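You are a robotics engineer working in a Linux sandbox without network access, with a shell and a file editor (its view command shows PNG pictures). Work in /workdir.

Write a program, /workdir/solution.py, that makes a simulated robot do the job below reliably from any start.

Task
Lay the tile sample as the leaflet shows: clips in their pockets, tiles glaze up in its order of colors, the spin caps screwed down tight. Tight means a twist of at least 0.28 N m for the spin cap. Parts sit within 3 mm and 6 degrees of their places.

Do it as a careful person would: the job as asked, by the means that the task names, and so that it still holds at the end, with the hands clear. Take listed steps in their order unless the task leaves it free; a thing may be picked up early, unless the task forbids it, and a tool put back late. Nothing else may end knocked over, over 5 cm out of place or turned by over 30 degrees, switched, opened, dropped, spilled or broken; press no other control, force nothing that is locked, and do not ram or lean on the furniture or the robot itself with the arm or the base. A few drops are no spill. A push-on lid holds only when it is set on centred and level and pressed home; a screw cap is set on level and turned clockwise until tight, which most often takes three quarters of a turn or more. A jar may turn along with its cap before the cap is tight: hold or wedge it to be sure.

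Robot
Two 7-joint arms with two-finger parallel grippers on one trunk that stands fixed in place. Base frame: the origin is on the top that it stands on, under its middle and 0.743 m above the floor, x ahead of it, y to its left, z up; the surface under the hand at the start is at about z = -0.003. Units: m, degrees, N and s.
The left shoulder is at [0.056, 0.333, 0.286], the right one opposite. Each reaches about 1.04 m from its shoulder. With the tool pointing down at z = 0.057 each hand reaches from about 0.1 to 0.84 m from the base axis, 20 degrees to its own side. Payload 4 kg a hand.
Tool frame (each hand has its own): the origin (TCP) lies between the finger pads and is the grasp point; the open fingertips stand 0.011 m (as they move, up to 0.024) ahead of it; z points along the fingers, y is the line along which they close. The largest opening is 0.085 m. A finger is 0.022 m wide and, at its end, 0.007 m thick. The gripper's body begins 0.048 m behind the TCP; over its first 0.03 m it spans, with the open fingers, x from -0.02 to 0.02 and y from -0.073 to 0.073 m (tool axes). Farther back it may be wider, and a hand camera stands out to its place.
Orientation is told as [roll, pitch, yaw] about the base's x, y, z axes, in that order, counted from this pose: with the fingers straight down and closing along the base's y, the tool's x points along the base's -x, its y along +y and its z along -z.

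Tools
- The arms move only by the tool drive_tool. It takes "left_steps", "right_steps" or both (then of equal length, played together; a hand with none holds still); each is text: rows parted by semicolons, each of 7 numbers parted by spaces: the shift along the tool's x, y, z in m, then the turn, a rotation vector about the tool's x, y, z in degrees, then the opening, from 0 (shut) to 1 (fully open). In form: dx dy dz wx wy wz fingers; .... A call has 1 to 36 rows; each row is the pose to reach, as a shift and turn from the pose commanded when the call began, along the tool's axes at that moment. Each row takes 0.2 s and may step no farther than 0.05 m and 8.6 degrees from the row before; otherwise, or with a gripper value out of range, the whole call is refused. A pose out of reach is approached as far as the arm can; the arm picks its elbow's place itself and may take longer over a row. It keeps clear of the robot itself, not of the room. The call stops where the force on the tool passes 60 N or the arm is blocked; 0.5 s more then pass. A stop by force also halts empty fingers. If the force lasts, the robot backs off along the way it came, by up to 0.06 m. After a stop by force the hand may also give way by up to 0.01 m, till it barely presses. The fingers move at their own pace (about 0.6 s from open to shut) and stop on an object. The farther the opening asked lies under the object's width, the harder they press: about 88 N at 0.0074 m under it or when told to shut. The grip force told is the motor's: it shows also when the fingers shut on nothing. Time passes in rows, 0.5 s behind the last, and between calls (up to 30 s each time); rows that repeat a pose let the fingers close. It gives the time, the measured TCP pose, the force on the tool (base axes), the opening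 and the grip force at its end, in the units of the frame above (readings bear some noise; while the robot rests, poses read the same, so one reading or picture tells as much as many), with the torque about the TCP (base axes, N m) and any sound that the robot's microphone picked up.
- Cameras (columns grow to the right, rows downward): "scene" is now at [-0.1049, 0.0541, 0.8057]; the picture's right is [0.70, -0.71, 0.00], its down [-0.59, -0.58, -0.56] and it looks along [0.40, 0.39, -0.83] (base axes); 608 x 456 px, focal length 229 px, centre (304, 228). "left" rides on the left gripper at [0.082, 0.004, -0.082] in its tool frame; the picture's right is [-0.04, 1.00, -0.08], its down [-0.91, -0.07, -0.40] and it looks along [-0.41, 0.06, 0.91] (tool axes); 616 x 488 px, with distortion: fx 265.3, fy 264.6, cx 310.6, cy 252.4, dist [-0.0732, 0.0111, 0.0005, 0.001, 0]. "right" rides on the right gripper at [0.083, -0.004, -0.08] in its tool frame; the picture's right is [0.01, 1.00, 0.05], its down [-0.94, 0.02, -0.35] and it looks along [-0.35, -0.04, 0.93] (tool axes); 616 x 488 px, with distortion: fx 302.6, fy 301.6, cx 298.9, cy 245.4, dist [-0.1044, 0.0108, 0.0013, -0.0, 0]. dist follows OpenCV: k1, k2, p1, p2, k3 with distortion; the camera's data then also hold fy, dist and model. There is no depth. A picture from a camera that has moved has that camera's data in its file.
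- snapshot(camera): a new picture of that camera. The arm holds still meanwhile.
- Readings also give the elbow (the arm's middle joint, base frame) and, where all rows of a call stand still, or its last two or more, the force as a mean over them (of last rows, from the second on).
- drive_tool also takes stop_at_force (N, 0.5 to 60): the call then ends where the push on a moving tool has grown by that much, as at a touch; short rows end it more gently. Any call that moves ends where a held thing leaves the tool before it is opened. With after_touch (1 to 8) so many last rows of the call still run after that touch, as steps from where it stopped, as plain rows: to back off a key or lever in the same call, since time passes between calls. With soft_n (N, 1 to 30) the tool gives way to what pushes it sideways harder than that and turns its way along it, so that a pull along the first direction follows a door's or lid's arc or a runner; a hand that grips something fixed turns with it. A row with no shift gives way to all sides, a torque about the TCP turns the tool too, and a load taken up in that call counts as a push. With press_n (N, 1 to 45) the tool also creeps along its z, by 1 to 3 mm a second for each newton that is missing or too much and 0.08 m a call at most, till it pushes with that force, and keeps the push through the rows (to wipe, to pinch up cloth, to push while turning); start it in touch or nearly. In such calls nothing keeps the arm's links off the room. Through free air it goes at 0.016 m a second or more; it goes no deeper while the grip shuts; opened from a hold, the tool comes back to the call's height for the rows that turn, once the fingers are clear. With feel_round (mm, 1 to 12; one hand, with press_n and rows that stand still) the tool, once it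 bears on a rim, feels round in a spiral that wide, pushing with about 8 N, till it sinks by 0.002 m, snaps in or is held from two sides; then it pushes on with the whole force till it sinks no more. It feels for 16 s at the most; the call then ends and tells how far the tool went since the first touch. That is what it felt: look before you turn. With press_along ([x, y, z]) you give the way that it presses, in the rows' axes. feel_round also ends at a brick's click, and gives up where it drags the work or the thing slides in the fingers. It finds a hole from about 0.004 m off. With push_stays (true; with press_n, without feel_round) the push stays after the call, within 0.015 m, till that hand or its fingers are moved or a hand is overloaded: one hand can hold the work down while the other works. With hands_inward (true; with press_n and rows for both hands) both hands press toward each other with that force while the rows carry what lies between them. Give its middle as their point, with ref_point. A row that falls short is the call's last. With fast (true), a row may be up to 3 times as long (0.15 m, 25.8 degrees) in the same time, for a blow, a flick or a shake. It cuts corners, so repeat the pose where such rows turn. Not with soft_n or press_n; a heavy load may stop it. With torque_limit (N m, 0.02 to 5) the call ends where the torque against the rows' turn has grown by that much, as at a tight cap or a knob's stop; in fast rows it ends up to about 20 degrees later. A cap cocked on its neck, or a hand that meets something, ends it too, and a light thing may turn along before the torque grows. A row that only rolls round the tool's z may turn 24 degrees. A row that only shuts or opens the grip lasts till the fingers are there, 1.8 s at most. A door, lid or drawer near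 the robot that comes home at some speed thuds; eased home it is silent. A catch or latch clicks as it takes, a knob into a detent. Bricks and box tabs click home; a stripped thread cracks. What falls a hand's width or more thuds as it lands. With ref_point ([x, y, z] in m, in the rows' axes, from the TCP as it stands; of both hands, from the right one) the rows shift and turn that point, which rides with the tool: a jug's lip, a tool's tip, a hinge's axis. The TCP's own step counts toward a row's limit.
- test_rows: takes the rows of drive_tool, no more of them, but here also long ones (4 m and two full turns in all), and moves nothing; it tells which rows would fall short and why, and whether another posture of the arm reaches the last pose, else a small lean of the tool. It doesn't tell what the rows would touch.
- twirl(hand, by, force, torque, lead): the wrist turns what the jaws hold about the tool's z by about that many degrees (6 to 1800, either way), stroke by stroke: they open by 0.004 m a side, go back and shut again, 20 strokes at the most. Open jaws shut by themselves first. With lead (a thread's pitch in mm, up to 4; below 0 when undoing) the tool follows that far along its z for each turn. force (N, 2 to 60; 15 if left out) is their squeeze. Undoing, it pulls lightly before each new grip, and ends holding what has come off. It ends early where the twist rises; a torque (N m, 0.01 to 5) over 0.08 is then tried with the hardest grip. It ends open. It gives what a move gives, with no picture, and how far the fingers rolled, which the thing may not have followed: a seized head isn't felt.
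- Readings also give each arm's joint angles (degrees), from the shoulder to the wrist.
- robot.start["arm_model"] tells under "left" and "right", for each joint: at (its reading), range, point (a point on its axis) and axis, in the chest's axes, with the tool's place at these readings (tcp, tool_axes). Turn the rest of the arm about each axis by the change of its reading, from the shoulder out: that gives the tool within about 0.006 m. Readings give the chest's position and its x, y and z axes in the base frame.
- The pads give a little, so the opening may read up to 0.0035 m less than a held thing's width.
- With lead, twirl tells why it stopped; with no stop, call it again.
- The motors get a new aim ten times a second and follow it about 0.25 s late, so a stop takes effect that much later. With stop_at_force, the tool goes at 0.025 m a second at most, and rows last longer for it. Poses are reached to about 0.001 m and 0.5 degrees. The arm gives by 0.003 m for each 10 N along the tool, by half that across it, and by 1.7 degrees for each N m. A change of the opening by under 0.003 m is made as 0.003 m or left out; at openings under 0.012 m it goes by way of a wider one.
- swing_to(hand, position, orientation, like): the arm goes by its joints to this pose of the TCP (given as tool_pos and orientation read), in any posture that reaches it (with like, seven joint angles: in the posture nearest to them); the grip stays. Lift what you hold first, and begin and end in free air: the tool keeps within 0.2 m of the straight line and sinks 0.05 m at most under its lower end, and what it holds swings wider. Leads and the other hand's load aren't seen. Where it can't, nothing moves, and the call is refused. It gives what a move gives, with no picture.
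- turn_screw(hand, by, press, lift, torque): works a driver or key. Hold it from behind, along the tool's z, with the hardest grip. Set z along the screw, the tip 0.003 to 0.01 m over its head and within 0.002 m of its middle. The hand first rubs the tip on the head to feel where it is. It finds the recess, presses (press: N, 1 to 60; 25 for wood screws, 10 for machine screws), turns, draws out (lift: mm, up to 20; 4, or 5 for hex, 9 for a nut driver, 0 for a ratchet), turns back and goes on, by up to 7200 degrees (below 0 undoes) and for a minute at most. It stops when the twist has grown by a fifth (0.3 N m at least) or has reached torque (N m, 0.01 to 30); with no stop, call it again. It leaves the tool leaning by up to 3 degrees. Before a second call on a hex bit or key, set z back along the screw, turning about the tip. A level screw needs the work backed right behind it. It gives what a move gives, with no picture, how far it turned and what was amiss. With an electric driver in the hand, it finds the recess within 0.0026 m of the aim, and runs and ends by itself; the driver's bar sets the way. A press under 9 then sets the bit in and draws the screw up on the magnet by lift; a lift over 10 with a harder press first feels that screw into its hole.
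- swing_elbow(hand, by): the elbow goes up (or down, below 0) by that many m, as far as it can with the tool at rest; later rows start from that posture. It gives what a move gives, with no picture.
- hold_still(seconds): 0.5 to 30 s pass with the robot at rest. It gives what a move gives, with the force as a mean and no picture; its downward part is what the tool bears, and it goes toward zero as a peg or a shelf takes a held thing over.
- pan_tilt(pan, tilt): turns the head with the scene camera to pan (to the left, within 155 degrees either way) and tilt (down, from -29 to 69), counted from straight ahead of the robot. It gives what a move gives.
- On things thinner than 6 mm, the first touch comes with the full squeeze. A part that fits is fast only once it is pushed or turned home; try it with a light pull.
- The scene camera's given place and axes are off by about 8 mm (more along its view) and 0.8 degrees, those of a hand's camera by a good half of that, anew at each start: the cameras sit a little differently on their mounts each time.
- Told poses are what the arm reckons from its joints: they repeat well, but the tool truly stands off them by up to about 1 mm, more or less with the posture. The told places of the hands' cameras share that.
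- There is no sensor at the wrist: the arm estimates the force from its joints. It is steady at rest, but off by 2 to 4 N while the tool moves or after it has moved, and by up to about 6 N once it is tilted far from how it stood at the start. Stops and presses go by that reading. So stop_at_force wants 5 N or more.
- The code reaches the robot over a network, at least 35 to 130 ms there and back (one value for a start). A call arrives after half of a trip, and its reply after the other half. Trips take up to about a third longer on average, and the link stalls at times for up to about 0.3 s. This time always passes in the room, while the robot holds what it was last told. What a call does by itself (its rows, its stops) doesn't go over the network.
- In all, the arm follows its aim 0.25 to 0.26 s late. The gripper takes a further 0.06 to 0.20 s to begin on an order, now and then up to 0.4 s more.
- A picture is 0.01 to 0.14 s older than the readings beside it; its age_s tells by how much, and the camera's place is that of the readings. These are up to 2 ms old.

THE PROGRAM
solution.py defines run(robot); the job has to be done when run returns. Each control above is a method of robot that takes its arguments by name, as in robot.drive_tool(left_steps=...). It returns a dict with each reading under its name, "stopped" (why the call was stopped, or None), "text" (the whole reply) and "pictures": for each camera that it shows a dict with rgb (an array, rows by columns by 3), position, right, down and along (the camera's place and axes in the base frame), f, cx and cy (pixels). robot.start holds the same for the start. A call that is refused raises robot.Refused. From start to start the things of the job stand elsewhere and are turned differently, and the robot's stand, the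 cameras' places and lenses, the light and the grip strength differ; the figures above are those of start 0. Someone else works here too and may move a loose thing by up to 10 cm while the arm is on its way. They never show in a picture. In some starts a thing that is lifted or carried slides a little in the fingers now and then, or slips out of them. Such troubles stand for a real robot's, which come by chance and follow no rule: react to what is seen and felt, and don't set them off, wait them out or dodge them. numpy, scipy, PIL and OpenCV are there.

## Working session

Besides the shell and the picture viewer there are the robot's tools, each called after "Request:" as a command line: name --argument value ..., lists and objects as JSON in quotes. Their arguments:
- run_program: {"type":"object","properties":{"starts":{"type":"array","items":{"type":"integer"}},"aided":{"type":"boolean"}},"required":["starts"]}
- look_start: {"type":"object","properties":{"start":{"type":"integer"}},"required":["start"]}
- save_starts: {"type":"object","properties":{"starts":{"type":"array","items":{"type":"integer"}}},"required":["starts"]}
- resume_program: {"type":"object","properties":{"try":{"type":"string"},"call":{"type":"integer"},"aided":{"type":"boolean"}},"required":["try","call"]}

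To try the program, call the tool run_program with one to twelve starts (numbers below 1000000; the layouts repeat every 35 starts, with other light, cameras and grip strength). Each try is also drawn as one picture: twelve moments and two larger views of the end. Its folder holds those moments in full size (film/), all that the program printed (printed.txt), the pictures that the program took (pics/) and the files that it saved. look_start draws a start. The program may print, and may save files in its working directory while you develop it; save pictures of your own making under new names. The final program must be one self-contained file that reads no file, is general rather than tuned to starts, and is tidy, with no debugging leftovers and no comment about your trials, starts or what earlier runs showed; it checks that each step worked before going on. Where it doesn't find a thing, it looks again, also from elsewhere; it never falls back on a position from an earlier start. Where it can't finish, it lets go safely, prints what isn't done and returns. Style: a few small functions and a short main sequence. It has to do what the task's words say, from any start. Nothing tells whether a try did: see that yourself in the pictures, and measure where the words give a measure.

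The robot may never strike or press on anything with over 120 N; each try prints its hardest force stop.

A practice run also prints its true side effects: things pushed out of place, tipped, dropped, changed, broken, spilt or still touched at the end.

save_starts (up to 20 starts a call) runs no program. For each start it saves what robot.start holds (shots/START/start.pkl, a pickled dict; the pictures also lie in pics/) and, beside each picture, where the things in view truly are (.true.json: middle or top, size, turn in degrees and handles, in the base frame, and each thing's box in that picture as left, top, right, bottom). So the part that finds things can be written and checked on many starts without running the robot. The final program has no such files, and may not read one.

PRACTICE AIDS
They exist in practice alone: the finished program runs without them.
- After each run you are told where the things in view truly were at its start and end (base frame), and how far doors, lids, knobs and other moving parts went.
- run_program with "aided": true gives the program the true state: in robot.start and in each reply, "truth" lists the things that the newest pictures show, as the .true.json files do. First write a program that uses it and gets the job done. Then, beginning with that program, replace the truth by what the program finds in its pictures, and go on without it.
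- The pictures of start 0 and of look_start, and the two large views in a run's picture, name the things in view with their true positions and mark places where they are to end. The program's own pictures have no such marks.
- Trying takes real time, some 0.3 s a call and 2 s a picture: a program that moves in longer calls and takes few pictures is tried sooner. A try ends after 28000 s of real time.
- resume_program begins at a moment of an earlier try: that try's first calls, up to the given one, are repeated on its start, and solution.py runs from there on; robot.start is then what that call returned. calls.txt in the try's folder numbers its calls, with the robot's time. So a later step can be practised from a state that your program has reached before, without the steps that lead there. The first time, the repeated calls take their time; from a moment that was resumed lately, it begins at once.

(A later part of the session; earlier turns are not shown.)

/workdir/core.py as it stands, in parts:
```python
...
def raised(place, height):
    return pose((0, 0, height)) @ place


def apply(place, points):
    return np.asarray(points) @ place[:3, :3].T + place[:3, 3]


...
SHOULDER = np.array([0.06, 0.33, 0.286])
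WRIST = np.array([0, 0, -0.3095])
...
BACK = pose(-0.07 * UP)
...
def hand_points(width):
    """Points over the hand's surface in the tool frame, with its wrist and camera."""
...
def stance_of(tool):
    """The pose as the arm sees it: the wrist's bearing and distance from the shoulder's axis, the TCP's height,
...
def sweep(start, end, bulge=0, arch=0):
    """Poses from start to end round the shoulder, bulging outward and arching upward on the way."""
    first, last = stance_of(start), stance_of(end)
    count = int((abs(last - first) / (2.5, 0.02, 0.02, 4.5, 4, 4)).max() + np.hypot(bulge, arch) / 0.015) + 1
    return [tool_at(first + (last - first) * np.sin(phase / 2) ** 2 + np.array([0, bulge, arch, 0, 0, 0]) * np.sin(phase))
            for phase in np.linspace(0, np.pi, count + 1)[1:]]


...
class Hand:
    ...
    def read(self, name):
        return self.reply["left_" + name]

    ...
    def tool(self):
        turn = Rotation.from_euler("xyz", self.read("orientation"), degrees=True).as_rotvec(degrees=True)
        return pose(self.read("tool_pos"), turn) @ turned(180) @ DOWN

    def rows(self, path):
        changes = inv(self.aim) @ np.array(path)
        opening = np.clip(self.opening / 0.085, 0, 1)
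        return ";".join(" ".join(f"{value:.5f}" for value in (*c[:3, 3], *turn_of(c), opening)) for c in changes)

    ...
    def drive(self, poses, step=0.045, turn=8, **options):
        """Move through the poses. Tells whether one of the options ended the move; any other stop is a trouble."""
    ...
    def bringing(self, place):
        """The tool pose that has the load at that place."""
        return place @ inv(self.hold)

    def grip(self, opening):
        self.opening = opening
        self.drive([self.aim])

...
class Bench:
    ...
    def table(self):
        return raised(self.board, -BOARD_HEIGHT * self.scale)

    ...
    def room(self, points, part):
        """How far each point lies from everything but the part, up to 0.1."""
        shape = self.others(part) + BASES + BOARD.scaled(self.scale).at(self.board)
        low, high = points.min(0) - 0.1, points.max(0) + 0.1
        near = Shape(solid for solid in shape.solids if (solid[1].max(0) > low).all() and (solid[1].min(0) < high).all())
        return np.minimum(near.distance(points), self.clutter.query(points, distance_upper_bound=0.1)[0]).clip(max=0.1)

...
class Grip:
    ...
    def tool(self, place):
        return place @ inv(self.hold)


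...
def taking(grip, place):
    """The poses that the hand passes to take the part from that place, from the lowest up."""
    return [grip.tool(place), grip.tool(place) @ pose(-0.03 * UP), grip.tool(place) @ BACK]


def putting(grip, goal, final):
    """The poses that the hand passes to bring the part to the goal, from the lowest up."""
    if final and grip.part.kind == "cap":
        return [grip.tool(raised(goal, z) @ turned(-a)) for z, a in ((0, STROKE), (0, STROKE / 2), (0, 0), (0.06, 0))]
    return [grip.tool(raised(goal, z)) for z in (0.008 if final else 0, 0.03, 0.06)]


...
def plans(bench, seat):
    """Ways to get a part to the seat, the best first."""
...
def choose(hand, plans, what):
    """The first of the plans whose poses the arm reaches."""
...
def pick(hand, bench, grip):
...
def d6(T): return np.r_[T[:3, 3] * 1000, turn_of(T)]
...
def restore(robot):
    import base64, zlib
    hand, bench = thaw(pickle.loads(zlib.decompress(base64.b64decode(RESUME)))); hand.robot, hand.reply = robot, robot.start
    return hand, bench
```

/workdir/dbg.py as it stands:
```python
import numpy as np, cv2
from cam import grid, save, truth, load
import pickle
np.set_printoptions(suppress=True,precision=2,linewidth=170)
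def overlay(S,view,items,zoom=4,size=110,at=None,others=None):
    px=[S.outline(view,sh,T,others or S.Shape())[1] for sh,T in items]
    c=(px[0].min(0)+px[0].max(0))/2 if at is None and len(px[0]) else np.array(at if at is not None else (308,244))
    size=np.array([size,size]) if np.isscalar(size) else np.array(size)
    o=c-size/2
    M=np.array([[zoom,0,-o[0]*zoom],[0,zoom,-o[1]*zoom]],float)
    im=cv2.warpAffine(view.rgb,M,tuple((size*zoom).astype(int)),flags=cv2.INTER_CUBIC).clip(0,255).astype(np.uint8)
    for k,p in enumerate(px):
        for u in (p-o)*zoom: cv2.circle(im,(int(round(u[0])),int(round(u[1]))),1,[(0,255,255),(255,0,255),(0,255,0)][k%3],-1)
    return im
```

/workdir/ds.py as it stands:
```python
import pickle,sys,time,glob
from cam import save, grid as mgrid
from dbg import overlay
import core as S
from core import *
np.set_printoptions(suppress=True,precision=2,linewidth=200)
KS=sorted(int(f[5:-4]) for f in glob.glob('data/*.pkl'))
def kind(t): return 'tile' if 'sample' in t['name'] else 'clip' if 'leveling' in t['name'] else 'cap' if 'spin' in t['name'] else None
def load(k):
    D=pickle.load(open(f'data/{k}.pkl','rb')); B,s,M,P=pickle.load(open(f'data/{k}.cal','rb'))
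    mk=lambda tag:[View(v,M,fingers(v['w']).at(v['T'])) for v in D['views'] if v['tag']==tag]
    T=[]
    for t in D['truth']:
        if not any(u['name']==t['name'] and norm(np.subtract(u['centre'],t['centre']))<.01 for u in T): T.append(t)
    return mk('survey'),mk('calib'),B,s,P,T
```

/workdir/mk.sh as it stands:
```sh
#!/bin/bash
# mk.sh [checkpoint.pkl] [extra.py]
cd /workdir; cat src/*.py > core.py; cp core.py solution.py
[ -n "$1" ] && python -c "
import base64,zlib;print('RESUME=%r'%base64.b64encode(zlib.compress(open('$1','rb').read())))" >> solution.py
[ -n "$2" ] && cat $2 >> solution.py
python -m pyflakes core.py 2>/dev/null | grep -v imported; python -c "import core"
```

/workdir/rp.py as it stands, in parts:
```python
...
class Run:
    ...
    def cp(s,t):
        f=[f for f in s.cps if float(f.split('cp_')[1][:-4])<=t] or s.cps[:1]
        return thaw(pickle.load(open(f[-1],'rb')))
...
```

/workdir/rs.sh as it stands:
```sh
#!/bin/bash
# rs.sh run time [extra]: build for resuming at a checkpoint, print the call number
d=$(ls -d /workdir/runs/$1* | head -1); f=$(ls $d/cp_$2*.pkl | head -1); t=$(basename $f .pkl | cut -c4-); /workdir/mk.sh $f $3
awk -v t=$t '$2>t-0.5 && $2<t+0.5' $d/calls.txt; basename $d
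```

```bash
cd /workdir && ls runs | tail -8; cut -c1-220 runs/023_start0/printed.txt
```

```text
019_start67
020_start32
021_start9
022_start9
023_start0
023_start21
023_start24
023_start3
scene 0.5205 [0.3 0.4 0.0]
calibrated 1.0 [268.5 441.8 11.7 -0.0 -0.0 4.8] 1.0783
  probe 0.1 [80.0 -0.0 5.3]
calibrated 0.9997 [268.5 441.8 11.8 -0.0 0.0 4.9] 1.0777
['green', 'white', 'orange', 'blue']
 part white tile 1.0 [-4.3 583.1 -3.9 -0.0 0.0 -176.8]
 part green tile 1.0 [208.6 691.9 -4.0 -0.0 0.0 91.5]
 part blue tile 1.0 [295.9 692.2 -4.0 -0.0 0.0 81.9]
 part orange tile 1.0 [372.2 689.0 -4.0 0.0 -0.0 85.3]
 part clip 0.86 [-7.4 400.2 -4.0 -0.0 0.0 52.2]
 part clip 0.82 [199.1 234.2 -3.9 -0.0 -0.0 102.6]
 part clip 0.79 [386.2 299.0 -4.0 -0.0 -0.0 20.0]
 part cap 0.99 [190.3 96.7 -3.9 0.0 -0.0 18.6]
 part cap 0.98 [262.6 218.1 -3.9 0.0 -0.0 26.2]
 part cap 0.96 [328.9 233.6 -3.9 0.0 -0.0 32.7]
PLAN fetch clip final 0.2 0.4 w 0.0027 pitch -5 [-7.7 302.5 40.3 27.7 2.3 -4.4] [26.4 295.8 61.7 68.4 4.6 -1.8] 187.3 real 183
  seen clip 0.8 [-0.1 0.3 0.0 -0.0 -0.0 0.2]
  seen clip 0.8 [0.2 0.2 0.0 0.0 0.0 0.2]
  gripped 0.0032 0.0027 [-0.0 0.2 0.2 -0.0 0.2 0.0] [-1.0, 1.0, 1.7]
  held 0.95 [0.3 0.1 0.4 -0.1 -0.3 0.0] 0.5 0.0032 
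  held 0.95 [0.4 -0.1 -0.4 0.1 -0.2 -0.0] 0.6 0.0032 
  press {} [4.6 3.8 2.3 -0.1 -0.0 0.0] [-0.7, 0.1, 9.1]
  press {} [0.4 -0.2 -0.6 -0.0 -0.1 0.0] [-1.8, 0.6, 8.8]
  AFTER clip 0.8 [0.2 -0.2 -0.8 0.0 -0.2 0.3] board [-0.1 0.0 -0.1]
PLAN fetch clip final 1.0 2.6 w 0.0027 pitch 25 [-53.6 284.3 41.8 -23.9 10.1 22.9] [45.6 286.6 63.2 49.3 -18.9 16.3] 259.1 real 216
  seen clip 0.9 [0.7 -0.1 0.0 0.0 -0.0 0.2]
  seen clip 0.92 [-0.3 -0.0 0.0 0.0 -0.0 -0.0]
  gripped 0.0032 0.0027 [0.3 -0.3 0.3 -0.1 0.1 0.2] [-0.4, 0.7, 1.0]
  held 0.93 [2.6 0.1 -0.5 -0.1 -3.3 -0.0] 2.9 0.0032 
  held 0.95 [2.8 0.0 -1.4 -0.1 -2.7 0.1] 3.4 0.0032 
  board 0.83 [0.2 0.1 0.5 0.1 0.0 -0.0]
  press {} [3.8 4.1 2.3 -0.1 0.0 -0.1] [0.7, 1.7, 10.2]
  press {} [-0.3 -0.3 -0.5 -0.2 0.0 0.3] [-0.5, 1.9, 7.3]
  AFTER clip 0.9 [0.3 0.3 -0.4 -0.1 -0.6 0.6] board [0.3 0.1 0.1]
PLAN fetch clip final 5.2 8.9 w 0.0123 pitch 30 [139.1 257.9 41.6 3.1 -1.6 30.0] [28.0 348.6 63.1 -23.1 11.8 27.6] 307.6 real 256
  seen clip 0.78 [0.2 0.1 0.0 -0.0 0.0 -0.2]
  seen clip 0.79 [-0.1 -0.2 0.0 -0.0 0.0 -0.0]
  gripped 0.0139 0.0123 [0.2 -0.1 0.3 0.3 -0.2 -0.2] [0.1, 2.3, 0.7]
  held 0.79 [2.9 0.0 -1.6 -0.0 -2.3 0.0] 3.5 0.0139 
  held 0.85 [-0.0 0.0 -0.0 -0.0 -0.3 0.0] 0.3 0.0139 
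  press {} [4.6 3.1 2.4 -0.3 0.1 -0.0] [-0.9, 0.6, 8.1]
  press {} [0.1 -0.0 -0.5 0.0 0.0 -0.1] [1.2, 2.0, 8.7]
  AFTER clip 0.8 [-0.1 -0.4 0.2 -0.7 0.5 0.1] board [-0.4 -0.4 0.0]
PLAN fetch green tile final 0.0 0.2 w 0.0539 pitch 0 [67.7 391.3 21.8 23.8 -0.0 0.0] [22.0 318.2 45.7 72.9 -0.0 0.0] 359.3 real 297
  seen green tile 0.96 [-1.0 -0.2 -0.1 -0.0 -0.0 -0.1]
  seen green tile 0.89 [-0.1 0.4 -0.1 -0.0 -0.0 -0.0]
  gripped 0.0539 0.0539 [-0.1 -0.2 -0.2 0.0 -0.1 0.0] [0.8, 0.2, 0.5]
  held 0.97 [-0.1 0.0 -0.8 0.1 0.3 -0.1] 1.2 0.0539 
  held 1.0 [1.4 0.0 -0.9 -0.0 -0.2 -0.2] 1.9 0.0539 
  square [0.1 -0.4 13.2 0.1 -0.2 -0.1]
  touch [0.1 -0.4 -0.3 0.1 -0.1 -0.1] [0.2, 1.5, -2.0]
  AFTER green tile 1.0 [1.7 -0.6 0.3 0.4 0.6 -0.2] board [0.2 -0.0 -0.0]
  probe 3.7 [80.0 -0.0 -0.0]
  RUBBED [-1.0 0.1] [-1.0, 2.9, 9.3]
  AFTER green tile 0.83 [1.6 0.1 2.5 -0.8 -0.5 -0.4] board [0.1 0.1 0.1]
  probe 0.3 [-80.0 -0.0 0.0]
unreachable 3.6
unreachable 3.6
unreachable 3.8
unreachable 3.9
unreachable 3.9
unreachable 4.0
unreachable 4.0
unreachable 4.0
unreachable 4.1
unreachable 4.1
unreachable 4.2
unreachable 4.4
unreachable 4.5
unreachable 4.6
PLAN fetch white tile final 1.3 4.6 w 0.0539 pitch 10 [92.0 256.3 23.5 -88.8 10.0 0.2] [36.1 287.8 47.3 58.8 -8.6 5.2] 423.7 real 360
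  seen white tile 1.0 [0.1 0.1 0.1 -0.0 -0.0 0.1]
  seen white tile 1.0 [-0.0 0.1 0.1 -0.0 -0.0 0.0]
  gripped 0.0539 0.0539 [0.4 0.5 -0.3 0.1 -0.1 -0.3] [1.6, 1.2, 1.4]
  held 0.89 [1.4 0.3 -1.4 -0.1 -0.5 0.2] 2.3 0.0539 
route 37 0 0.07 0.01
  held 0.99 [1.5 0.3 -1.1 -0.1 -0.3 0.2] 2.0 0.0539 
  square [0.1 -0.3 13.1 -0.1 0.1 0.2]
  touch [0.6 -1.5 3.0 0.0 -0.2 0.2] [-2.5, 0.1, -0.3]
  AFTER white tile 1.0 [0.5 0.7 1.1 -0.2 -0.6 1.1] board [0.1 0.2 0.0]
  probe 0.6 [80.0 -0.0 0.3]
PLAN fetch orange tile final 3.1 5.1 w 0.0539 pitch 20 [55.5 567.2 24.4 29.8 -9.9 17.4] [52.0 276.7 48.2 42.9 -13.6 14.7] 486.0 real 405
  seen orange tile 1.0 [0.4 0.2 0.1 -0.0 0.0 -0.0]
  seen orange tile 1.0 [-0.2 -0.2 0.1 -0.0 0.0 0.1]
  gripped 0.0536 0.0539 [0.1 -0.2 -0.1 0.1 0.1 -0.1] [0.8, 2.6, 2.1]
  held 0.98 [0.0 0.3 -0.1 -0.2 -0.1 0.1] 0.5 0.0536 
route 21 0 0.07 0.009
  held 0.95 [0.3 0.0 -0.4 -0.1 -0.0 0.1] 0.5 0.0536 
  square [0.2 -0.2 12.6 0.2 -0.0 -0.2]
  touch [0.4 0.2 0.6 -0.3 -0.0 -0.3] [-1.1, 1.4, -1.8]
  AFTER orange tile 0.99 [0.6 0.8 0.9 0.0 -0.4 -0.9] board [0.3 -0.4 0.1]
  probe 2.7 [80.0 -0.0 10.0]
  RUBBED [-0.8 -0.6] [-0.6, 2.7, 8.0]
  AFTER orange tile 1.0 [0.4 -1.1 1.0 0.9 -0.4 -1.7] board [0.3 -0.1 0.1]
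  probe 0.2 [80.0 -0.0 10.0]
PLAN fetch blue tile final 1.0 4.9 w 0.0539 pitch 25 [62.8 557.1 24.6 19.1 -8.2 23.6] [65.1 263.0 48.5 29.7 -12.4 21.7] 548.8 real 459
route 21 0 -0.07 0.021
  seen blue tile 0.97 [0.3 0.1 0.1 0.0 0.0 0.2]
  seen blue tile 1.0 [-0.2 0.2 0.0 -0.0 0.0 -0.0]
  gripped 0.0539 0.0539 [-0.2 -0.1 -0.0 -0.0 0.1 0.4] [0.1, 2.9, 1.1]
  held 1.0 [-0.3 0.1 -0.0 -0.2 -0.1 -0.2] 0.8 0.0539 
route 21 0 0.07 0.009
  held 0.92 [-0.1 -0.0 -0.5 -0.1 -0.1 -0.2] 0.7 0.0539 
  square [0.3 -0.4 12.8 -0.3 -0.0 -0.4]
  touch [-0.2 0.3 0.0 -0.2 -0.0 0.1] [-0.2, 0.9, 0.3]
route 14 0.03 0 0.021
  AFTER blue tile 0.96 [-0.7 0.5 0.5 0.4 -0.4 0.1] board [0.3 0.0 0.1]
  probe 5.8 [0.0 -0.0 10.0]
  RUBBED [0.4 -0.9] [0.2, 1.7, 2.1]
  AFTER blue tile 0.96 [2.6 0.7 0.5 0.2 -0.1 -0.1] board [0.2 -0.7 0.1]
  probe 1.5 [0.0 -0.0 10.0]
  RUBBED [-0.9 -0.3] [-1.3, 5.0, 7.9]
  AFTER blue tile 1.0 [1.8 0.7 0.5 0.5 -0.4 -0.1] board [0.3 0.4 0.2]
  probe 0.4 [0.0 -0.0 10.0]
PLAN fetch cap final 0.0 0.1 w 0.0293 pitch 0 [-19.7 285.7 30.2 7.4 0.0 0.0] [31.3 307.3 56.7 -56.5 0.0 0.0] 637.7 real 539
  seen cap 0.97 [0.1 0.9 0.0 0.0 0.0 0.0]
  seen cap 0.96 [0.1 -0.3 0.0 0.0 0.0 0.0]
  gripped 0.0287 0.0293 [0.4 -0.1 0.2 -0.1 0.2 -0.0] [0.5, 2.4, -0.3]
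  held 1.0 [0.7 -0.0 -0.8 -0.0 -0.2 0.0] 1.0 0.0287 
  held 1.0 [0.7 -0.1 -0.8 -0.0 0.2 0.0] 1.2 0.0287 
  touch [0.1 0.3 19.0 -0.1 -0.2 -0.1] [-0.3, 1.0, 1.5]
PLAN fetch cap final 0.4 1.4 w 0.0293 pitch 15 [-26.3 313.8 32.2 7.4 -1.9 14.9] [3.2 276.2 58.7 -43.3 10.3 10.9] 685.3 real 582
  seen cap 0.93 [-0.1 1.0 -0.0 0.0 0.0 -0.0]
  seen cap 0.94 [0.2 0.0 -0.0 0.0 0.0 0.0]
  gripped 0.0287 0.0293 [0.1 -0.2 -0.0 -0.1 0.1 -0.0] [1.1, 1.1, 0.7]
  held 1.0 [0.3 -0.1 -0.4 0.0 0.4 -0.0] 0.7 0.0287 
  held 0.98 [0.0 -0.1 -0.3 0.1 0.6 -0.0] 0.7 0.0287 
  touch [-0.2 0.2 19.5 0.4 -0.1 0.3] [-0.7, 1.9, 2.2]
PLAN fetch cap final 0.4 2.2 w 0.0293 pitch 15 [-73.1 321.7 32.2 -43.3 10.3 10.9] [30.5 266.1 58.7 -40.7 9.8 11.4] 734.7 real 625
  seen cap 0.9 [0.8 1.0 -0.0 0.0 -0.0 0.0]
  seen cap 0.9 [0.3 -0.2 0.0 -0.0 -0.0 -0.0]
  gripped 0.0299 0.0293 [0.3 -0.0 0.4 0.1 0.0 0.4] [1.3, 1.6, 2.1]
  held 1.0 [-0.2 0.1 -0.3 -0.0 0.8 -0.0] 0.7 0.0299 
Looking again, as there is no clear way for the hand.
let go 0.0299 78.8 [0.5, 2.2, -1.4] [181.0 78.8 99.2] 756.1
PLAN put down cap STAGE 0 0.8 w 0.0299 pitch 15 [-54.6 301.9 31.6 -80.4 14.8 2.5] 764.7 real 685
laid clip 0.22 [-0.1 0.5 0.1 -0.1 0.0 -0.1]
laid clip 0.0 [-0.0 -0.1 0.0 0.1 -0.0 -0.0]
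laid clip 0.72 [0.2 0.6 -0.2 -0.2 -0.2 0.8]
laid green tile 0.94 [-0.4 -1.1 -3.3 2.2 1.5 0.2]
laid white tile 1.0 [-0.4 -0.4 -1.1 0.2 0.5 0.2]
laid orange tile 0.97 [-0.5 1.9 -0.6 -0.7 0.5 1.7]
laid blue tile 0.85 [-0.8 -0.0 -0.9 0.1 0.8 0.3]
laid cap 0.97 [-0.2 -0.3 0.6 -0.2 0.1 0.1]
laid cap 0.96 [-0.3 -0.2 0.5 0.4 -0.1 -0.0]
 part cap 0.98 [293.4 141.2 -3.9 0.0 -0.0 15.8]
unreachable 2.2
unreachable 2.2
PLAN fetch cap final 0.5 2.2 w 0.0293 pitch 15 [-23.0 297.6 32.2 83.8 -14.9 1.6] [30.5 266.1 58.7 -40.7 9.8 11.4] 849.0 real 778
  seen cap 0.93 [-0.1 -0.2 -0.0 -0.0 0.0 0.0]
  seen cap 0.93 [0.1 0.1 0.0 -0.0 -0.0 0.0]
  gripped 0.0293 0.0293 [0.1 -0.4 -0.1 -0.0 -0.1 0.2] [1.1, 1.1, 1.4]
  held 0.96 [-0.0 -0.0 -0.5 0.0 0.8 -0.0] 1.0 0.0293 
route 35 0.03 0 0.018
  held 1.0 [0.3 -0.1 -0.9 0.0 0.6 -0.0] 1.3 0.0293 
  touch [0.4 -0.2 19.0 -0.2 0.1 -0.2] [0.4, 0.9, 2.0]
```

View /workdir/start0/pics/000_scene.png

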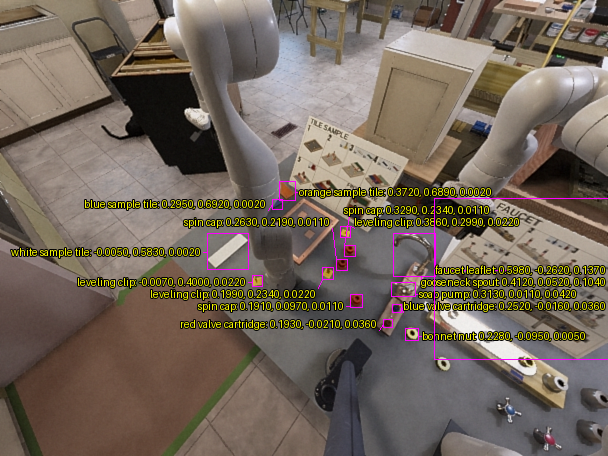

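```bash
cd /workdir && ls runs/023_start0 | head -30; head -5 runs/023_start0/calls.txt; awk '$2>585 && $2<640' runs/023_start0/calls.txt | cut -c1-200; cut -c1-200 runs/023_start21/printed.txt | head -30; cat runs/023_start3/printed.txt | tail -5| cut -c1-400
```

```text
calls.txt
cp_187.30.pkl
cp_258.00.pkl
cp_259.10.pkl
cp_306.60.pkl
cp_307.60.pkl
cp_358.20.pkl
cp_359.30.pkl
cp_397.20.pkl
cp_423.70.pkl
cp_476.30.pkl
cp_486.00.pkl
cp_527.80.pkl
cp_548.80.pkl
cp_588.60.pkl
cp_637.70.pkl
cp_685.30.pkl
cp_734.70.pkl
cp_849.00.pkl
cp_917.60.pkl
film
film.png
looks.txt
pics
printed.txt
solution.py
1 2.1 s drive_tool
2 11.3 s swing_to
3 11.4 s snapshot
4 24.4 s swing_to
5 24.4 s test_rows
506 586.1 s drive_tool
507 587.1 s drive_tool
508 588.6 s drive_tool
509 588.7 s test_rows
510 592.1 s drive_tool
511 593.1 s hold_still
512 593.2 s snapshot
513 593.3 s test_rows
514 597.5 s drive_tool
515 599.1 s drive_tool
516 600.4 s drive_tool
517 601.8 s drive_tool
518 602.9 s drive_tool
519 604.7 s drive_tool
520 604.8 s test_rows
521 608.9 s drive_tool
522 610.0 s hold_still
523 610.0 s snapshot
524 610.1 s test_rows
525 614.3 s drive_tool
526 615.9 s drive_tool
527 617.2 s drive_tool
528 618.6 s drive_tool
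529 620.1 s drive_tool
530 621.9 s drive_tool
531 622.0 s test_rows
532 626.1 s drive_tool
533 627.2 s hold_still
534 627.2 s snapshot
535 627.3 s test_rows
536 631.5 s drive_tool
537 633.0 s drive_tool
538 634.4 s drive_tool
539 636.0 s drive_tool
540 637.7 s drive_tool
scene 0.8481 [0.3 0.4 0.0]
calibrated 1.0 [338.1 367.3 11.6 0.0 -0.0 1.3] 1.0436
  probe 5.8 [-80.0 -0.0 0.0]
calibrated 0.8744 [338.1 367.3 17.4 -0.0 -0.0 1.3] 1.0416
['green', 'white', 'orange', 'blue']
 part orange tile 1.0 [158.7 531.4 2.0 0.0 -0.0 71.3]
 part white tile 1.0 [385.2 582.2 2.1 0.0 -0.0 85.1]
 part blue tile 1.0 [459.4 616.2 2.1 0.0 -0.0 82.2]
 part green tile 1.0 [304.8 595.3 2.1 -0.0 0.0 91.9]
 part clip 0.77 [323.4 39.8 2.1 -0.0 0.0 13.5]
 part clip 0.77 [347.0 192.5 2.1 -0.0 -0.0 170.8]
 part clip 0.75 [482.1 336.1 2.1 -0.0 0.0 178.8]
 part cap 0.98 [155.6 269.8 2.2 0.0 -0.0 -103.1]
 part cap 0.98 [212.1 169.2 2.2 0.0 -0.0 16.9]
 part cap 0.96 [245.2 41.4 2.1 0.0 -0.0 30.5]
PLAN fetch clip final 0.0 0.2 w 0.0026 pitch 0 [-25.6 318.2 44.8 16.4 0.0 0.0] [13.5 342.5 65.9 77.7 -0.0 -0.0] 184.2 real 186
  seen clip 0.79 [0.3 0.2 0.0 -0.0 0.0 -0.5]
  seen clip 0.81 [-0.1 -0.0 0.0 -0.0 -0.0 0.2]
  gripped 0.0032 0.0026 [0.0 -0.0 -0.7 0.1 0.2 -0.1] [1.7, -0.8, 1.4]
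  held 0.95 [0.2 -0.0 -0.2 0.0 -0.6 0.0] 0.4 0.0032 
  held 0.95 [0.2 -0.1 -1.5 0.0 0.2 0.0] 1.6 0.0032 
  press {} [4.4 4.2 1.2 0.2 -0.3 0.0] [1.6, 0.7, 7.2]
  press {} [-0.2 0.5 -1.4 0.1 -0.1 -0.3] [0.1, -0.3, 9.5]
  AFTER clip 0.81 [0.1 -0.3 0.0 0.3 -0.2 -0.7] board [-0.1 -0.4 -0.1]
PLAN fetch clip final 0.3 1.6 w 0.0026 pitch -5 [-51.5 379.2 45.7 65.0 4.5 -2.1] [4.9 279.3 66.7 -93.6 -5.0 0.3] 261.2 real 225
  seen clip 0.67 [-0.8 -0.4 0.0 -0.0 -0.0 -1.0]
  seen clip 0.77 [-0.1 0.2 -0.0 0.0 0.0 -0.1]
  gripped 0.0032 0.0026 [0.5 0.1 0.5 -0.0 0.3 0.4] [0.6, 1.0, 0.5]
  held 1.0 [0.0 -0.1 0.5 0.1 0.1 -0.0] 0.6 0.0032 
  held 1.0 [0.0 -0.1 0.2 0.1 0.0 -0.0] 0.3 0.0032 
           ~~~~~~~~~~~~^^
Refused: it found no way there; nothing moved
```

```bash
cd /workdir && python -c "
import pickle,numpy as np
for k in range(35):
    s=pickle.load(open(f'shots/{k}/start.pkl','rb'))
    print(k,*[(np.round(s[h+'_tool_pos'],2).tolist(),round(s[h+'_orientation'][2]),np.int32(s[h+'_joint angles']).tolist()) for h in ('left','right')],s['head pan, tilt'])
" | tr -d ' ' ; cat runs/023_start3/calls.txt; cat runs/023_start24/printed.txt | tail -20 | cut -c1-300
```

```text
0([0.17,0.66,0.32],0,[-50,5,24,98,-2,76,-105])([0.37,0.04,0.33],0,[49,24,0,71,0,84,130])[44.5,55.8]
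1([0.49,0.23,0.27],0,[-25,33,-64,86,30,79,139])([0.43,-0.16,0.3],0,[-4,19,-39,90,12,75,143])[9.0,66.5]
2([0.45,0.3,0.28],0,[-18,15,-29,95,8,70,167])([0.44,-0.13,0.26],0,[3,23,-35,91,14,70,138])[11.6,63.2]
3([0.17,0.66,0.34],0,[-64,5,8,95,0,79,-106])([0.37,0.05,0.33],0,[50,24,0,69,0,85,129])[40.4,52.1]
4([0.42,0.35,0.28],0,[-58,33,-87,100,34,79,144])([0.38,-0.02,0.26],0,[43,20,-1,90,0,68,135])[11.0,64.8]
5([0.49,0.23,0.25],0,[-20,30,-52,90,25,71,143])([0.45,-0.11,0.33],0,[13,20,-23,79,8,81,142])[17.1,61.2]
6([0.54,0.09,0.29],0,[11,34,-28,65,16,83,142])([0.47,-0.28,0.34],0,[-38,30,-75,83,29,88,144])[10.5,68.8]
7([0.47,0.27,0.29],0,[-37,32,-74,90,32,81,141])([0.43,-0.16,0.28],0,[-1,19,-35,92,11,72,143])[8.3,64.8]
8([0.45,0.1,0.27],0,[14,23,-24,86,9,72,140])([0.47,-0.27,0.34],0,[-35,30,-73,82,28,88,143])[-15.1,68.8]
9([0.21,0.78,0.28],0,[-56,24,23,81,-10,76,-99])([0.37,0.04,0.32],0,[49,24,0,73,0,82,130])[46.2,62.8]
10([0.47,0.28,0.25],0,[-38,34,-73,95,34,76,139])([0.43,-0.16,0.27],0,[-2,20,-36,93,12,70,142])[23.5,68.8]
11([0.43,0.46,0.25],0,[11,16,39,102,-11,65,-148])([0.37,0.03,0.32],0,[52,23,5,74,-2,82,133])[45.1,60.6]
12([0.58,0.39,0.24],0,[18,37,46,74,-26,78,-153])([0.45,-0.1,0.28],0,[9,24,-30,84,12,74,138])[-8.7,68.8]
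13([0.43,0.17,0.27],0,[-3,18,-35,95,11,69,145])([0.49,-0.23,0.28],0,[-26,34,-66,86,31,80,138])[10.3,68.8]
14([0.32,0.5,0.25],0,[-7,4,27,113,-2,62,-144])([0.38,0.02,0.34],0,[47,22,0,73,0,84,132])[34.1,60.4]
15([0.44,0.52,0.33],0,[-1,16,34,84,-9,81,-143])([0.37,0.03,0.34],0,[49,23,1,70,0,86,131])[19.6,60.9]
16([0.43,0.45,0.25],0,[10,15,36,101,-9,66,-150])([0.38,0.01,0.25],0,[45,23,-1,87,0,68,132])[47.0,51.9]
17([0.44,0.64,0.29],0,[-25,27,22,75,-10,79,-132])([0.37,0.04,0.29],0,[49,25,0,77,0,77,130])[36.3,63.6]
18([0.42,0.18,0.29],0,[-17,20,-54,93,17,74,139])([0.44,-0.12,0.3],0,[5,22,-34,84,12,77,139])[-3.0,65.4]
19([0.4,0.37,0.32],0,[109,-35,77,100,34,88,144])([0.38,-0.01,0.28],0,[43,20,-2,85,0,74,134])[5.3,68.8]
20([0.49,0.58,0.29],0,[-9,28,34,76,-15,79,-136])([0.37,0.03,0.28],0,[48,24,0,79,0,75,130])[43.3,56.4]
21([0.45,0.63,0.24],0,[-29,27,13,83,-6,69,-135])([0.37,0.03,0.25],0,[47,25,-1,84,0,70,131])[20.7,50.4]
22([0.53,0.34,0.25],0,[32,30,53,88,-25,73,-155])([0.44,-0.12,0.3],0,[0,23,-42,85,16,77,136])[9.4,65.7]
23([0.42,0.18,0.34],0,[6,12,-20,87,4,80,152])([0.45,-0.11,0.28],0,[8,23,-31,86,12,74,138])[-2.6,66.4]
24([0.47,0.27,0.24],0,[-21,23,-40,96,16,66,156])([0.52,-0.16,0.24],0,[-3,33,-41,81,22,73,141])[-10.1,68.8]
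25([0.43,0.53,0.3],0,[-2,16,34,90,-9,75,-141])([0.38,0.02,0.3],0,[48,22,1,80,0,77,132])[32.1,57.9]
26([0.46,0.59,0.25],0,[-17,26,23,83,-10,72,-137])([0.37,0.04,0.27],0,[49,25,0,80,0,74,130])[7.0,63.5]
27([0.41,0.21,0.3],0,[-33,26,-77,96,26,78,132])([0.43,-0.16,0.32],0,[-6,18,-42,87,12,79,143])[-1.4,64.3]
28([0.5,0.4,0.29],0,[14,20,34,86,-11,76,-159])([0.54,-0.09,0.26],0,[10,36,-32,68,19,79,139])[10.3,64.8]
29([0.52,0.46,0.29],0,[6,25,36,80,-15,78,-150])([0.38,-0.02,0.32],0,[41,18,-4,82,1,79,134])[26.1,68.0]
30([0.21,0.78,0.25],0,[-54,26,27,85,-12,71,-96])([0.38,0.01,0.29],0,[46,21,0,82,0,75,133])[47.6,56.2]
31([0.42,0.48,0.26],0,[20,18,57,100,-16,69,-138])([0.38,0.02,0.25],0,[47,24,0,85,0,70,132])[21.0,61.1]
32([0.39,0.58,0.3],0,[-20,15,21,90,-5,75,-136])([0.38,0.01,0.32],0,[47,21,0,77,0,80,132])[36.0,62.1]
33([0.38,0.5,0.31],0,[1,8,33,97,-4,75,-146])([0.37,0.06,0.33],0,[50,25,0,68,0,85,129])[52.6,52.9]
34([0.43,0.61,0.28],0,[-28,23,13,81,-5,75,-137])([0.37,0.05,0.3],0,[50,25,0,74,0,80,129])[38.9,58.6]
1 2.1 s drive_tool
left_orientation: [14.1, 2.5, -174.6]
left_force: [-1.3, 0.3, 1.7]
left_ft_torque: [0.02, -0.2, 0
Traceback (most recent call last):
  File "solution.py", line 1287, in run
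    survey(hand, bench)
    ~~~~~~^^^^^^^^^^^^^
  File "solution.py", line 888, in survey
    stereo = [(view, [hand.look_from(shift) for shift in ((0.03, 0, 0), (-0.03, 0.03, 0))])
                      ~~~~~~~~~~~~~~^^^^^^^
  File "solution.py", line 710, in look_from
    self.drive([self.aim @ pose(shift)])
    ~~~~~~~~~~^^^^^^^^^^^^^^^^^^^^^^^^^^
  File "solution.py", line 665, in drive
    raise Trouble(stopped or "the arm fell short")
<run_path>.Trouble: the arm fell short
```

```bash
cd /workdir && awk '$2>750 && $2<767' runs/023_start0/calls.txt | awk '{print $4}' | uniq -c; cat > t20.py <<'E'
from rp import *
r=Run('023_start0'); h,b=r.cp(735); P=plans(b,b.seats[9])[0]
g=P.grip; a=g.tool(g.part.place)@BACK; z=g.tool(raised(P.goal,.06))
print(stance_of(a)*(1,1e3,1e3,1,1,1),stance_of(z)*(1,1e3,1e3,1,1,1))
def slack(tool):
    points = apply(tool, hand_points(0.019)[::3]); points = np.vstack([points, apply(tool @ g.hold, g.part.skin)])
    return min(b.room(points, g.part).min(), points[:, 2].min() - b.table[2, 3])
for t in (a,z,g.tool(P.goal)): print(slack(t),norm(apply(t,WRIST)-SHOULDER))
for arch,bulge in itertools.product((0,.03,.1),(0,.07)):
    p=sweep(a,z,bulge,arch); print(arch,bulge,len(p),min(map(slack,p)))
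E
python t20.py
```

```text
      4 drive_tool
      1 hold_still
      1 snapshot
     43 test_rows
      1 hold_still
      1 snapshot
      1 drive_tool
      2 test_rows
[-75.27 335.12  99.8  -41.13   9.87  11.3 ] [ 62.48 257.37 118.73  47.37 -11.03  10.16]
0.03463536130504223 0.35357587948039626
0.023563172354840817 0.28910330193516853
-0.0014329836424860666 0.2671673162696649
0 0 56 0.006524632606328351
0 0.07 60 0.0011539994826055267
0.03 0 58 0.02356317235484083
0.03 0.07 61 0.0022140506127774524
0.1 0 62 0.02356317235484083
0.1 0.07 64 0.02356317235484083
```

```bash
cd /workdir && cat > x1.py <<'E'
def run(robot):
    hand, bench = restore(robot)
    P = plans(bench, bench.seats[9])
    for plan in P[:12]:
        for leg in (putting(plan.grip, plan.goal, True), taking(plan.grip, plan.grip.part.place)):
            path = sweep(hand.aim, leg[-1], 0, 0.1) + leg[::-1]
            t = robot.test_rows(left_steps=hand.rows(path[::-(len(path) // 36 + 1)][::-1]))['text']
            if 'fall short' in t: print(len(path), stance_of(leg[-1]) * (1, 1e3, 1e3, 1, 1, 1), t[:600])
    plan = choose(hand, P, 'fetch'); pick(hand, bench, plan.grip)
    z = hand.bringing(raised(plan.goal, 0.06)); print(hand.read('joint angles'))
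    for a, b in ((0.03, 0), (0.1, 0.07)):
        path = sweep(hand.aim, z, b, a)
        print(robot.test_rows(left_steps=hand.rows(path[::-(len(path) // 36 + 1)][::-1]))['text'][:1500])
E
./rs.sh 023_start0 734 x1.py
```

```text
615 734.7 s drive_tool
023_start0
```

Request:
resume_program --try "023_start0" --call 615 --aided true

```text
start 0: the program ran to its end; ended at 761 s after 47 calls; force stops 0; side effects: sb cap0 is still touched; picture: runs/024_start0/film.png
truly, at the start (base frame, m): green sample tile middle [0.208, 0.692, 0.002], turned -88.0 degrees; white sample tile middle [-0.005, 0.583, 0.002], turned -177.0 degrees; orange sample tile middle [0.372, 0.689, 0.002], turned -95.0 degrees; blue sample tile middle [0.295, 0.692, 0.002], turned -98.0 degrees; leveling clip middle [0.386, 0.299, 0.022], turned -160.0 degrees; leveling clip middle [-0.007, 0.4, 0.022], turned 52.0 degrees; leveling clip middle [0.199, 0.234, 0.022], turned 102.0 degrees; spin cap middle [0.191, 0.097, 0.011], turned -142.0 degrees; spin cap middle [0.263, 0.219, 0.011], turned -19.0 degrees; spin cap middle [0.329, 0.234, 0.011], turned 97.0 degrees; gooseneck spout middle [0.412, 0.052, 0.104], turned -175.0 degrees; soap pump middle [0.313, 0.011, 0.042], turned -155.0 degrees; blue valve cartridge middle [0.252, -0.016, 0.036], turned -85.0 degrees; red valve cartridge middle [0.193, -0.021, 0.036], turned -85.0 degrees; bonnet nut middle [0.228, -0.095, 0.005], turned -92.0 degrees; faucet leaflet middle [0.598, -0.262, 0.137], turned -85.0 degrees
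truly, at the end (base frame, m): green sample tile middle [0.356, 0.45, 0.018], turned -85.0 degrees; white sample tile middle [0.297, 0.445, 0.018], turned -84.0 degrees; orange sample tile middle [0.239, 0.44, 0.018], turned -85.0 degrees; blue sample tile middle [0.181, 0.435, 0.018], turned -85.0 degrees; leveling clip middle [0.207, 0.48, 0.034], turned -84.0 degrees; spin cap middle [0.183, 0.082, 0.079], turned -142.0 degrees; spin cap middle [0.272, 0.399, 0.055], turned -40.0 degrees; red valve cartridge middle [0.193, -0.021, 0.036], turned -85.0 degrees; blue valve cartridge middle [0.252, -0.016, 0.036], turned -85.0 degrees; soap pump middle [0.313, 0.011, 0.042], turned -155.0 degrees; bonnet nut middle [0.228, -0.095, 0.005], turned -92.0 degrees; gooseneck spout middle [0.412, 0.052, 0.104], turned -175.0 degrees; spout ring middle [0.254, -0.558, 0.007], turned -85.0 degrees; trim bell middle [0.343, -0.55, 0.014], turned -85.0 degrees
PLAN fetch cap final 0.4 2.2 w 0.0293 pitch 15 [-73.1 321.7 32.2 -43.3 10.3 10.9] [30.5 266.1 58.7 -40.7 9.8 11.4] 734.7 real 490
  seen cap 0.89 [1.1 0.7 -0.0 0.0 -0.0 -0.0]
  seen cap 0.89 [0.1 0.2 0.0 -0.0 -0.0 -0.0]
  gripped 0.0299 0.0293 [-0.3 -0.2 0.5 -0.0 0.0 -0.0] [-0.5, 0.9, 1.0]
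  held 1.0 [-0.1 0.2 -0.5 0.0 1.1 -0.0] 1.1 0.0299 
[44.5, 31.1, -41.2, 124.0, 36.7, 51.7, 4.7]
left hand would fall short: row 21, 22, 23, 24, 25, 26, 27, 28, 29 (row 21: joint 4 at its end (1 is at the shoulder); short by 0.01 m and 185.0 degrees; another posture of the arm reaches the last pose)
left hand would fall short: row 23, 24, 25, 26, 27, 28, 29, 30, 31, 32 (row 23: joint 6, 7 at its end (1 is at the shoulder); short by 0.004 m and 51.0 degrees; another posture of the arm reaches the last pose)
```

```bash
cd /workdir && cat > x1.py <<'E'
def run(robot):
    hand, bench = restore(robot)
    P = plans(bench, bench.seats[9])
    plan = choose(hand, P, 'fetch'); pick(hand, bench, plan.grip)
    z = hand.bringing(raised(plan.goal, 0.06)); print(hand.read('joint angles'))
    for k in range(3):
        t = hand.reply['clock']; T = hand.tool
        hand.reply = robot.swing_elbow(hand='left', by=0.2); print(hand.reply['text'][:200].split('\n')[0], hand.read('joint angles'), hand.reply['clock'] - t, d6(inv(T) @ hand.tool))
        path = sweep(hand.aim, z, 0, 0.03)
        print(robot.test_rows(left_steps=hand.rows(path[::-(len(path) // 36 + 1)][::-1]))['text'][:1500])
        hand.drive(path[:len(path) // 2]); print(hand.read('joint angles'), d6(inv(hand.aim) @ hand.tool))
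    for k in range(2):
        t = hand.reply['clock']; T = hand.tool
        hand.reply = robot.swing_elbow(hand='left', by=0.2); print(hand.reply['text'][:200].split('\n')[0], hand.read('joint angles'), hand.reply['clock'] - t, d6(inv(T) @ hand.tool))
E
./rs.sh 023_start0 734 x1.py
```

```text
615 734.7 s drive_tool
023_start0
```

Request:
resume_program --try "023_start0" --call 615 --aided true

```text
start 0: the program ran to its end; ended at 778 s after 34 calls; force stops 0; side effects: sb cap0 is still touched; picture: runs/025_start0/film.png
truly, at the start (base frame, m): green sample tile middle [0.208, 0.692, 0.002], turned -88.0 degrees; white sample tile middle [-0.005, 0.583, 0.002], turned -177.0 degrees; orange sample tile middle [0.372, 0.689, 0.002], turned -95.0 degrees; blue sample tile middle [0.295, 0.692, 0.002], turned -98.0 degrees; leveling clip middle [0.386, 0.299, 0.022], turned -160.0 degrees; leveling clip middle [-0.007, 0.4, 0.022], turned 52.0 degrees; leveling clip middle [0.199, 0.234, 0.022], turned 102.0 degrees; spin cap middle [0.191, 0.097, 0.011], turned -142.0 degrees; spin cap middle [0.263, 0.219, 0.011], turned -19.0 degrees; spin cap middle [0.329, 0.234, 0.011], turned 97.0 degrees; gooseneck spout middle [0.412, 0.052, 0.104], turned -175.0 degrees; soap pump middle [0.313, 0.011, 0.042], turned -155.0 degrees; blue valve cartridge middle [0.252, -0.016, 0.036], turned -85.0 degrees; red valve cartridge middle [0.193, -0.021, 0.036], turned -85.0 degrees; bonnet nut middle [0.228, -0.095, 0.005], turned -92.0 degrees; faucet leaflet middle [0.598, -0.262, 0.137], turned -85.0 degrees
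truly, at the end (base frame, m): green sample tile middle [0.356, 0.45, 0.018], turned -85.0 degrees; white sample tile middle [0.297, 0.445, 0.018], turned -84.0 degrees; orange sample tile middle [0.239, 0.44, 0.018], turned -85.0 degrees; blue sample tile middle [0.181, 0.435, 0.018], turned -85.0 degrees; leveling clip middle [0.207, 0.48, 0.034], turned -84.0 degrees; spin cap middle [0.241, 0.447, 0.148], turned 55.0 degrees; spin cap middle [0.272, 0.399, 0.055], turned -40.0 degrees; spin cap middle [0.323, 0.49, 0.055], turned 84.0 degrees; tile leaflet middle [0.536, 0.465, 0.137], turned -85.0 degrees; spout ring middle [0.254, -0.558, 0.007], turned -85.0 degrees; trim bell middle [0.343, -0.55, 0.014], turned -85.0 degrees; gooseneck spout middle [0.412, 0.052, 0.104], turned -175.0 degrees
PLAN fetch cap final 0.4 2.2 w 0.0293 pitch 15 [-73.1 321.7 32.2 -43.3 10.3 10.9] [30.5 266.1 58.7 -40.7 9.8 11.4] 734.7 real 3
  seen cap 0.88 [1.2 0.8 -0.0 0.0 -0.0 0.0]
  seen cap 0.87 [0.1 0.2 0.0 -0.0 -0.0 0.0]
  gripped 0.0296 0.0293 [-0.1 -0.3 -0.4 0.1 0.0 -0.1] [1.2, 0.4, -0.8]
  held 1.0 [0.0 0.0 -0.6 0.0 1.0 -0.0] 1.2 0.0296 
[44.4, 31.0, -41.3, 124.0, 36.6, 51.8, 4.6]
clock: 762.0 [57.6, 26.4, -22.7, 124.4, 26.5, 46.5, 16.1] 1.6000000000000227 [ 0.2 -0.1 -0.   0.1  0.  -0. ]
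left hand would fall short: row 21, 22, 23, 24, 25, 26, 27, 28, 29 (row 21: joint 4 at its end (1 is at the shoulder); short by 0.01 m and 182.0 degrees; another posture of the arm reaches the last pose)
[11.8, 14.3, 6.7, 128.3, -2.4, 48.3, -0.4] [ 0.  -0.2 -0.3  0.2 -0.1 -0.3]
clock: 769.2 [11.9, 14.3, 6.6, 128.2, -2.3, 48.4, -0.4] 0.8000000000000682 [ 0.2  0.5 -0.   0.   0.   0.2]
every row is in reach
[-7.3, 9.9, 24.1, 130.1, -11.4, 52.2, -13.8] [ 0.7 -0.5 -0.1  0.1  0.1  0.1]
clock: 773.8 [-7.3, 10.0, 24.1, 130.1, -11.4, 52.3, -13.8] 0.7999999999999545 [-0.2  0.2  0.1  0.1 -0.1  0.1]
every row is in reach
[-16.1, 7.9, 33.0, 130.9, -14.6, 54.5, -22.6] [-0.  -0.2  0.   0.2 -0.1 -0. ]
clock: 776.9 [-16.0, 7.8, 32.9, 130.9, -14.5, 54.5, -22.6] 0.8999999999999773 [-0.1  0.4 -0.2  0.   0.1  0.1]
clock: 777.7 [-16.0, 7.8, 32.9, 130.9, -14.5, 54.5, -22.6] 0.8000000000000682 [ 0.  0.  0. -0. -0.  0.]
```

```bash
cd /workdir && ls -la src && ls runs | tail -3 && grep -n "def travel" -A8 src/g_bench.py && cat ds.py | head -40 && cat t8.py | head -30
```

```text
total 88
drwxr-xr-x 2 agent agent  4096 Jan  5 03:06 .
drwxr-xr-x 9 agent agent  4096 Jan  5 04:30 ..
-rw-r--r-- 1 agent agent  5540 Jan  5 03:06 a_geo.py
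-rw-r--r-- 1 agent agent  2889 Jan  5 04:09 b_models.py
-rw-r--r-- 1 agent agent  7093 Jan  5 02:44 c_view.py
-rw-r--r-- 1 agent agent  5933 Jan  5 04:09 d_board.py
-rw-r--r-- 1 agent agent  7908 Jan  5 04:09 e_parts.py
-rw-r--r-- 1 agent agent  6512 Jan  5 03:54 f_hand.py
-rw-r--r-- 1 agent agent  9530 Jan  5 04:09 g_bench.py
-rw-r--r-- 1 agent agent  6972 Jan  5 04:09 h_plan.py
-rw-r--r-- 1 agent agent 11194 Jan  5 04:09 i_skills.py
-rw-r--r-- 1 agent agent  1707 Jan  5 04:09 z_debug.py
023_start3
024_start0
025_start0
62:def travel(hand, bench, goal):
63-    path = route(hand, bench, goal)
64-    if not path:
65-        raise Trouble("there is no clear way for the hand")
66-    hand.drive(path)
67-
68-
69-def tour(hand, bench, stops):
70-    """Visit the stops that can be reached, each a point over the board, a facing and a pitch, and look from each."""
import pickle,sys,time,glob
from cam import save, grid as mgrid
from dbg import overlay
import core as S
from core import *
np.set_printoptions(suppress=True,precision=2,linewidth=200)
KS=sorted(int(f[5:-4]) for f in glob.glob('data/*.pkl'))
def kind(t): return 'tile' if 'sample' in t['name'] else 'clip' if 'leveling' in t['name'] else 'cap' if 'spin' in t['name'] else None
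def load(k):
    D=pickle.load(open(f'data/{k}.pkl','rb')); B,s,M,P=pickle.load(open(f'data/{k}.cal','rb'))
    mk=lambda tag:[View(v,M,fingers(v['w']).at(v['T'])) for v in D['views'] if v['tag']==tag]
    T=[]
    for t in D['truth']:
        if not any(u['name']==t['name'] and norm(np.subtract(u['centre'],t['centre']))<.01 for u in T): T.append(t)
    return mk('survey'),mk('calib'),B,s,P,T
from ds import *
for k in [int(a) for a in sys.argv[1:]] or KS:
    V,C,B,s,P,T=load(k); L=raised(B,-BOARD_HEIGHT*s); t0=time.time()
    stand,cols=read_leaflet(V,P)
    t=[t for t in T if t['name']=='tile leaflet'][0]; c=apply(inv(pose(t['centre'],(0,0,t['yaw']))),stand.corners())
    G=grid(L,.15,.3,.005); m=middle_value([v.colours(G) for v in V]); n=np.nanmedian(m[FRAME.scaled(s).at(B).distance(G)>.01],0)
    parts=find_parts(V,L,s,n,stand); out=[]
    for p in parts:
        t=min((t for t in T if kind(t)==p.kind),key=lambda t:norm(p.place[:2,3]-t['centre'][:2]))
        out.append([norm(p.place[:2,3]-t['centre'][:2])*1e3,abs(p.place[2,3]-L[2,3])*1e3,abs(wrap(heading(p.place[:,0])-t['yaw'],180))*(p.kind!='cap'),tilt_of(p.place),-p.score])
    out=np.array(out); pickle.dump((stand,parts,n),open(f"data/{k}.parts","wb"))
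    print(k,len(parts),'leaf',((abs(c).max(0))*2e3).round(0),"".join(c[0] for c in cols),*[out[[p.kind==kk for p in parts]].max(0).round(2) for kk in SHAPES],'%.0fs'%(time.time()-t0))
```

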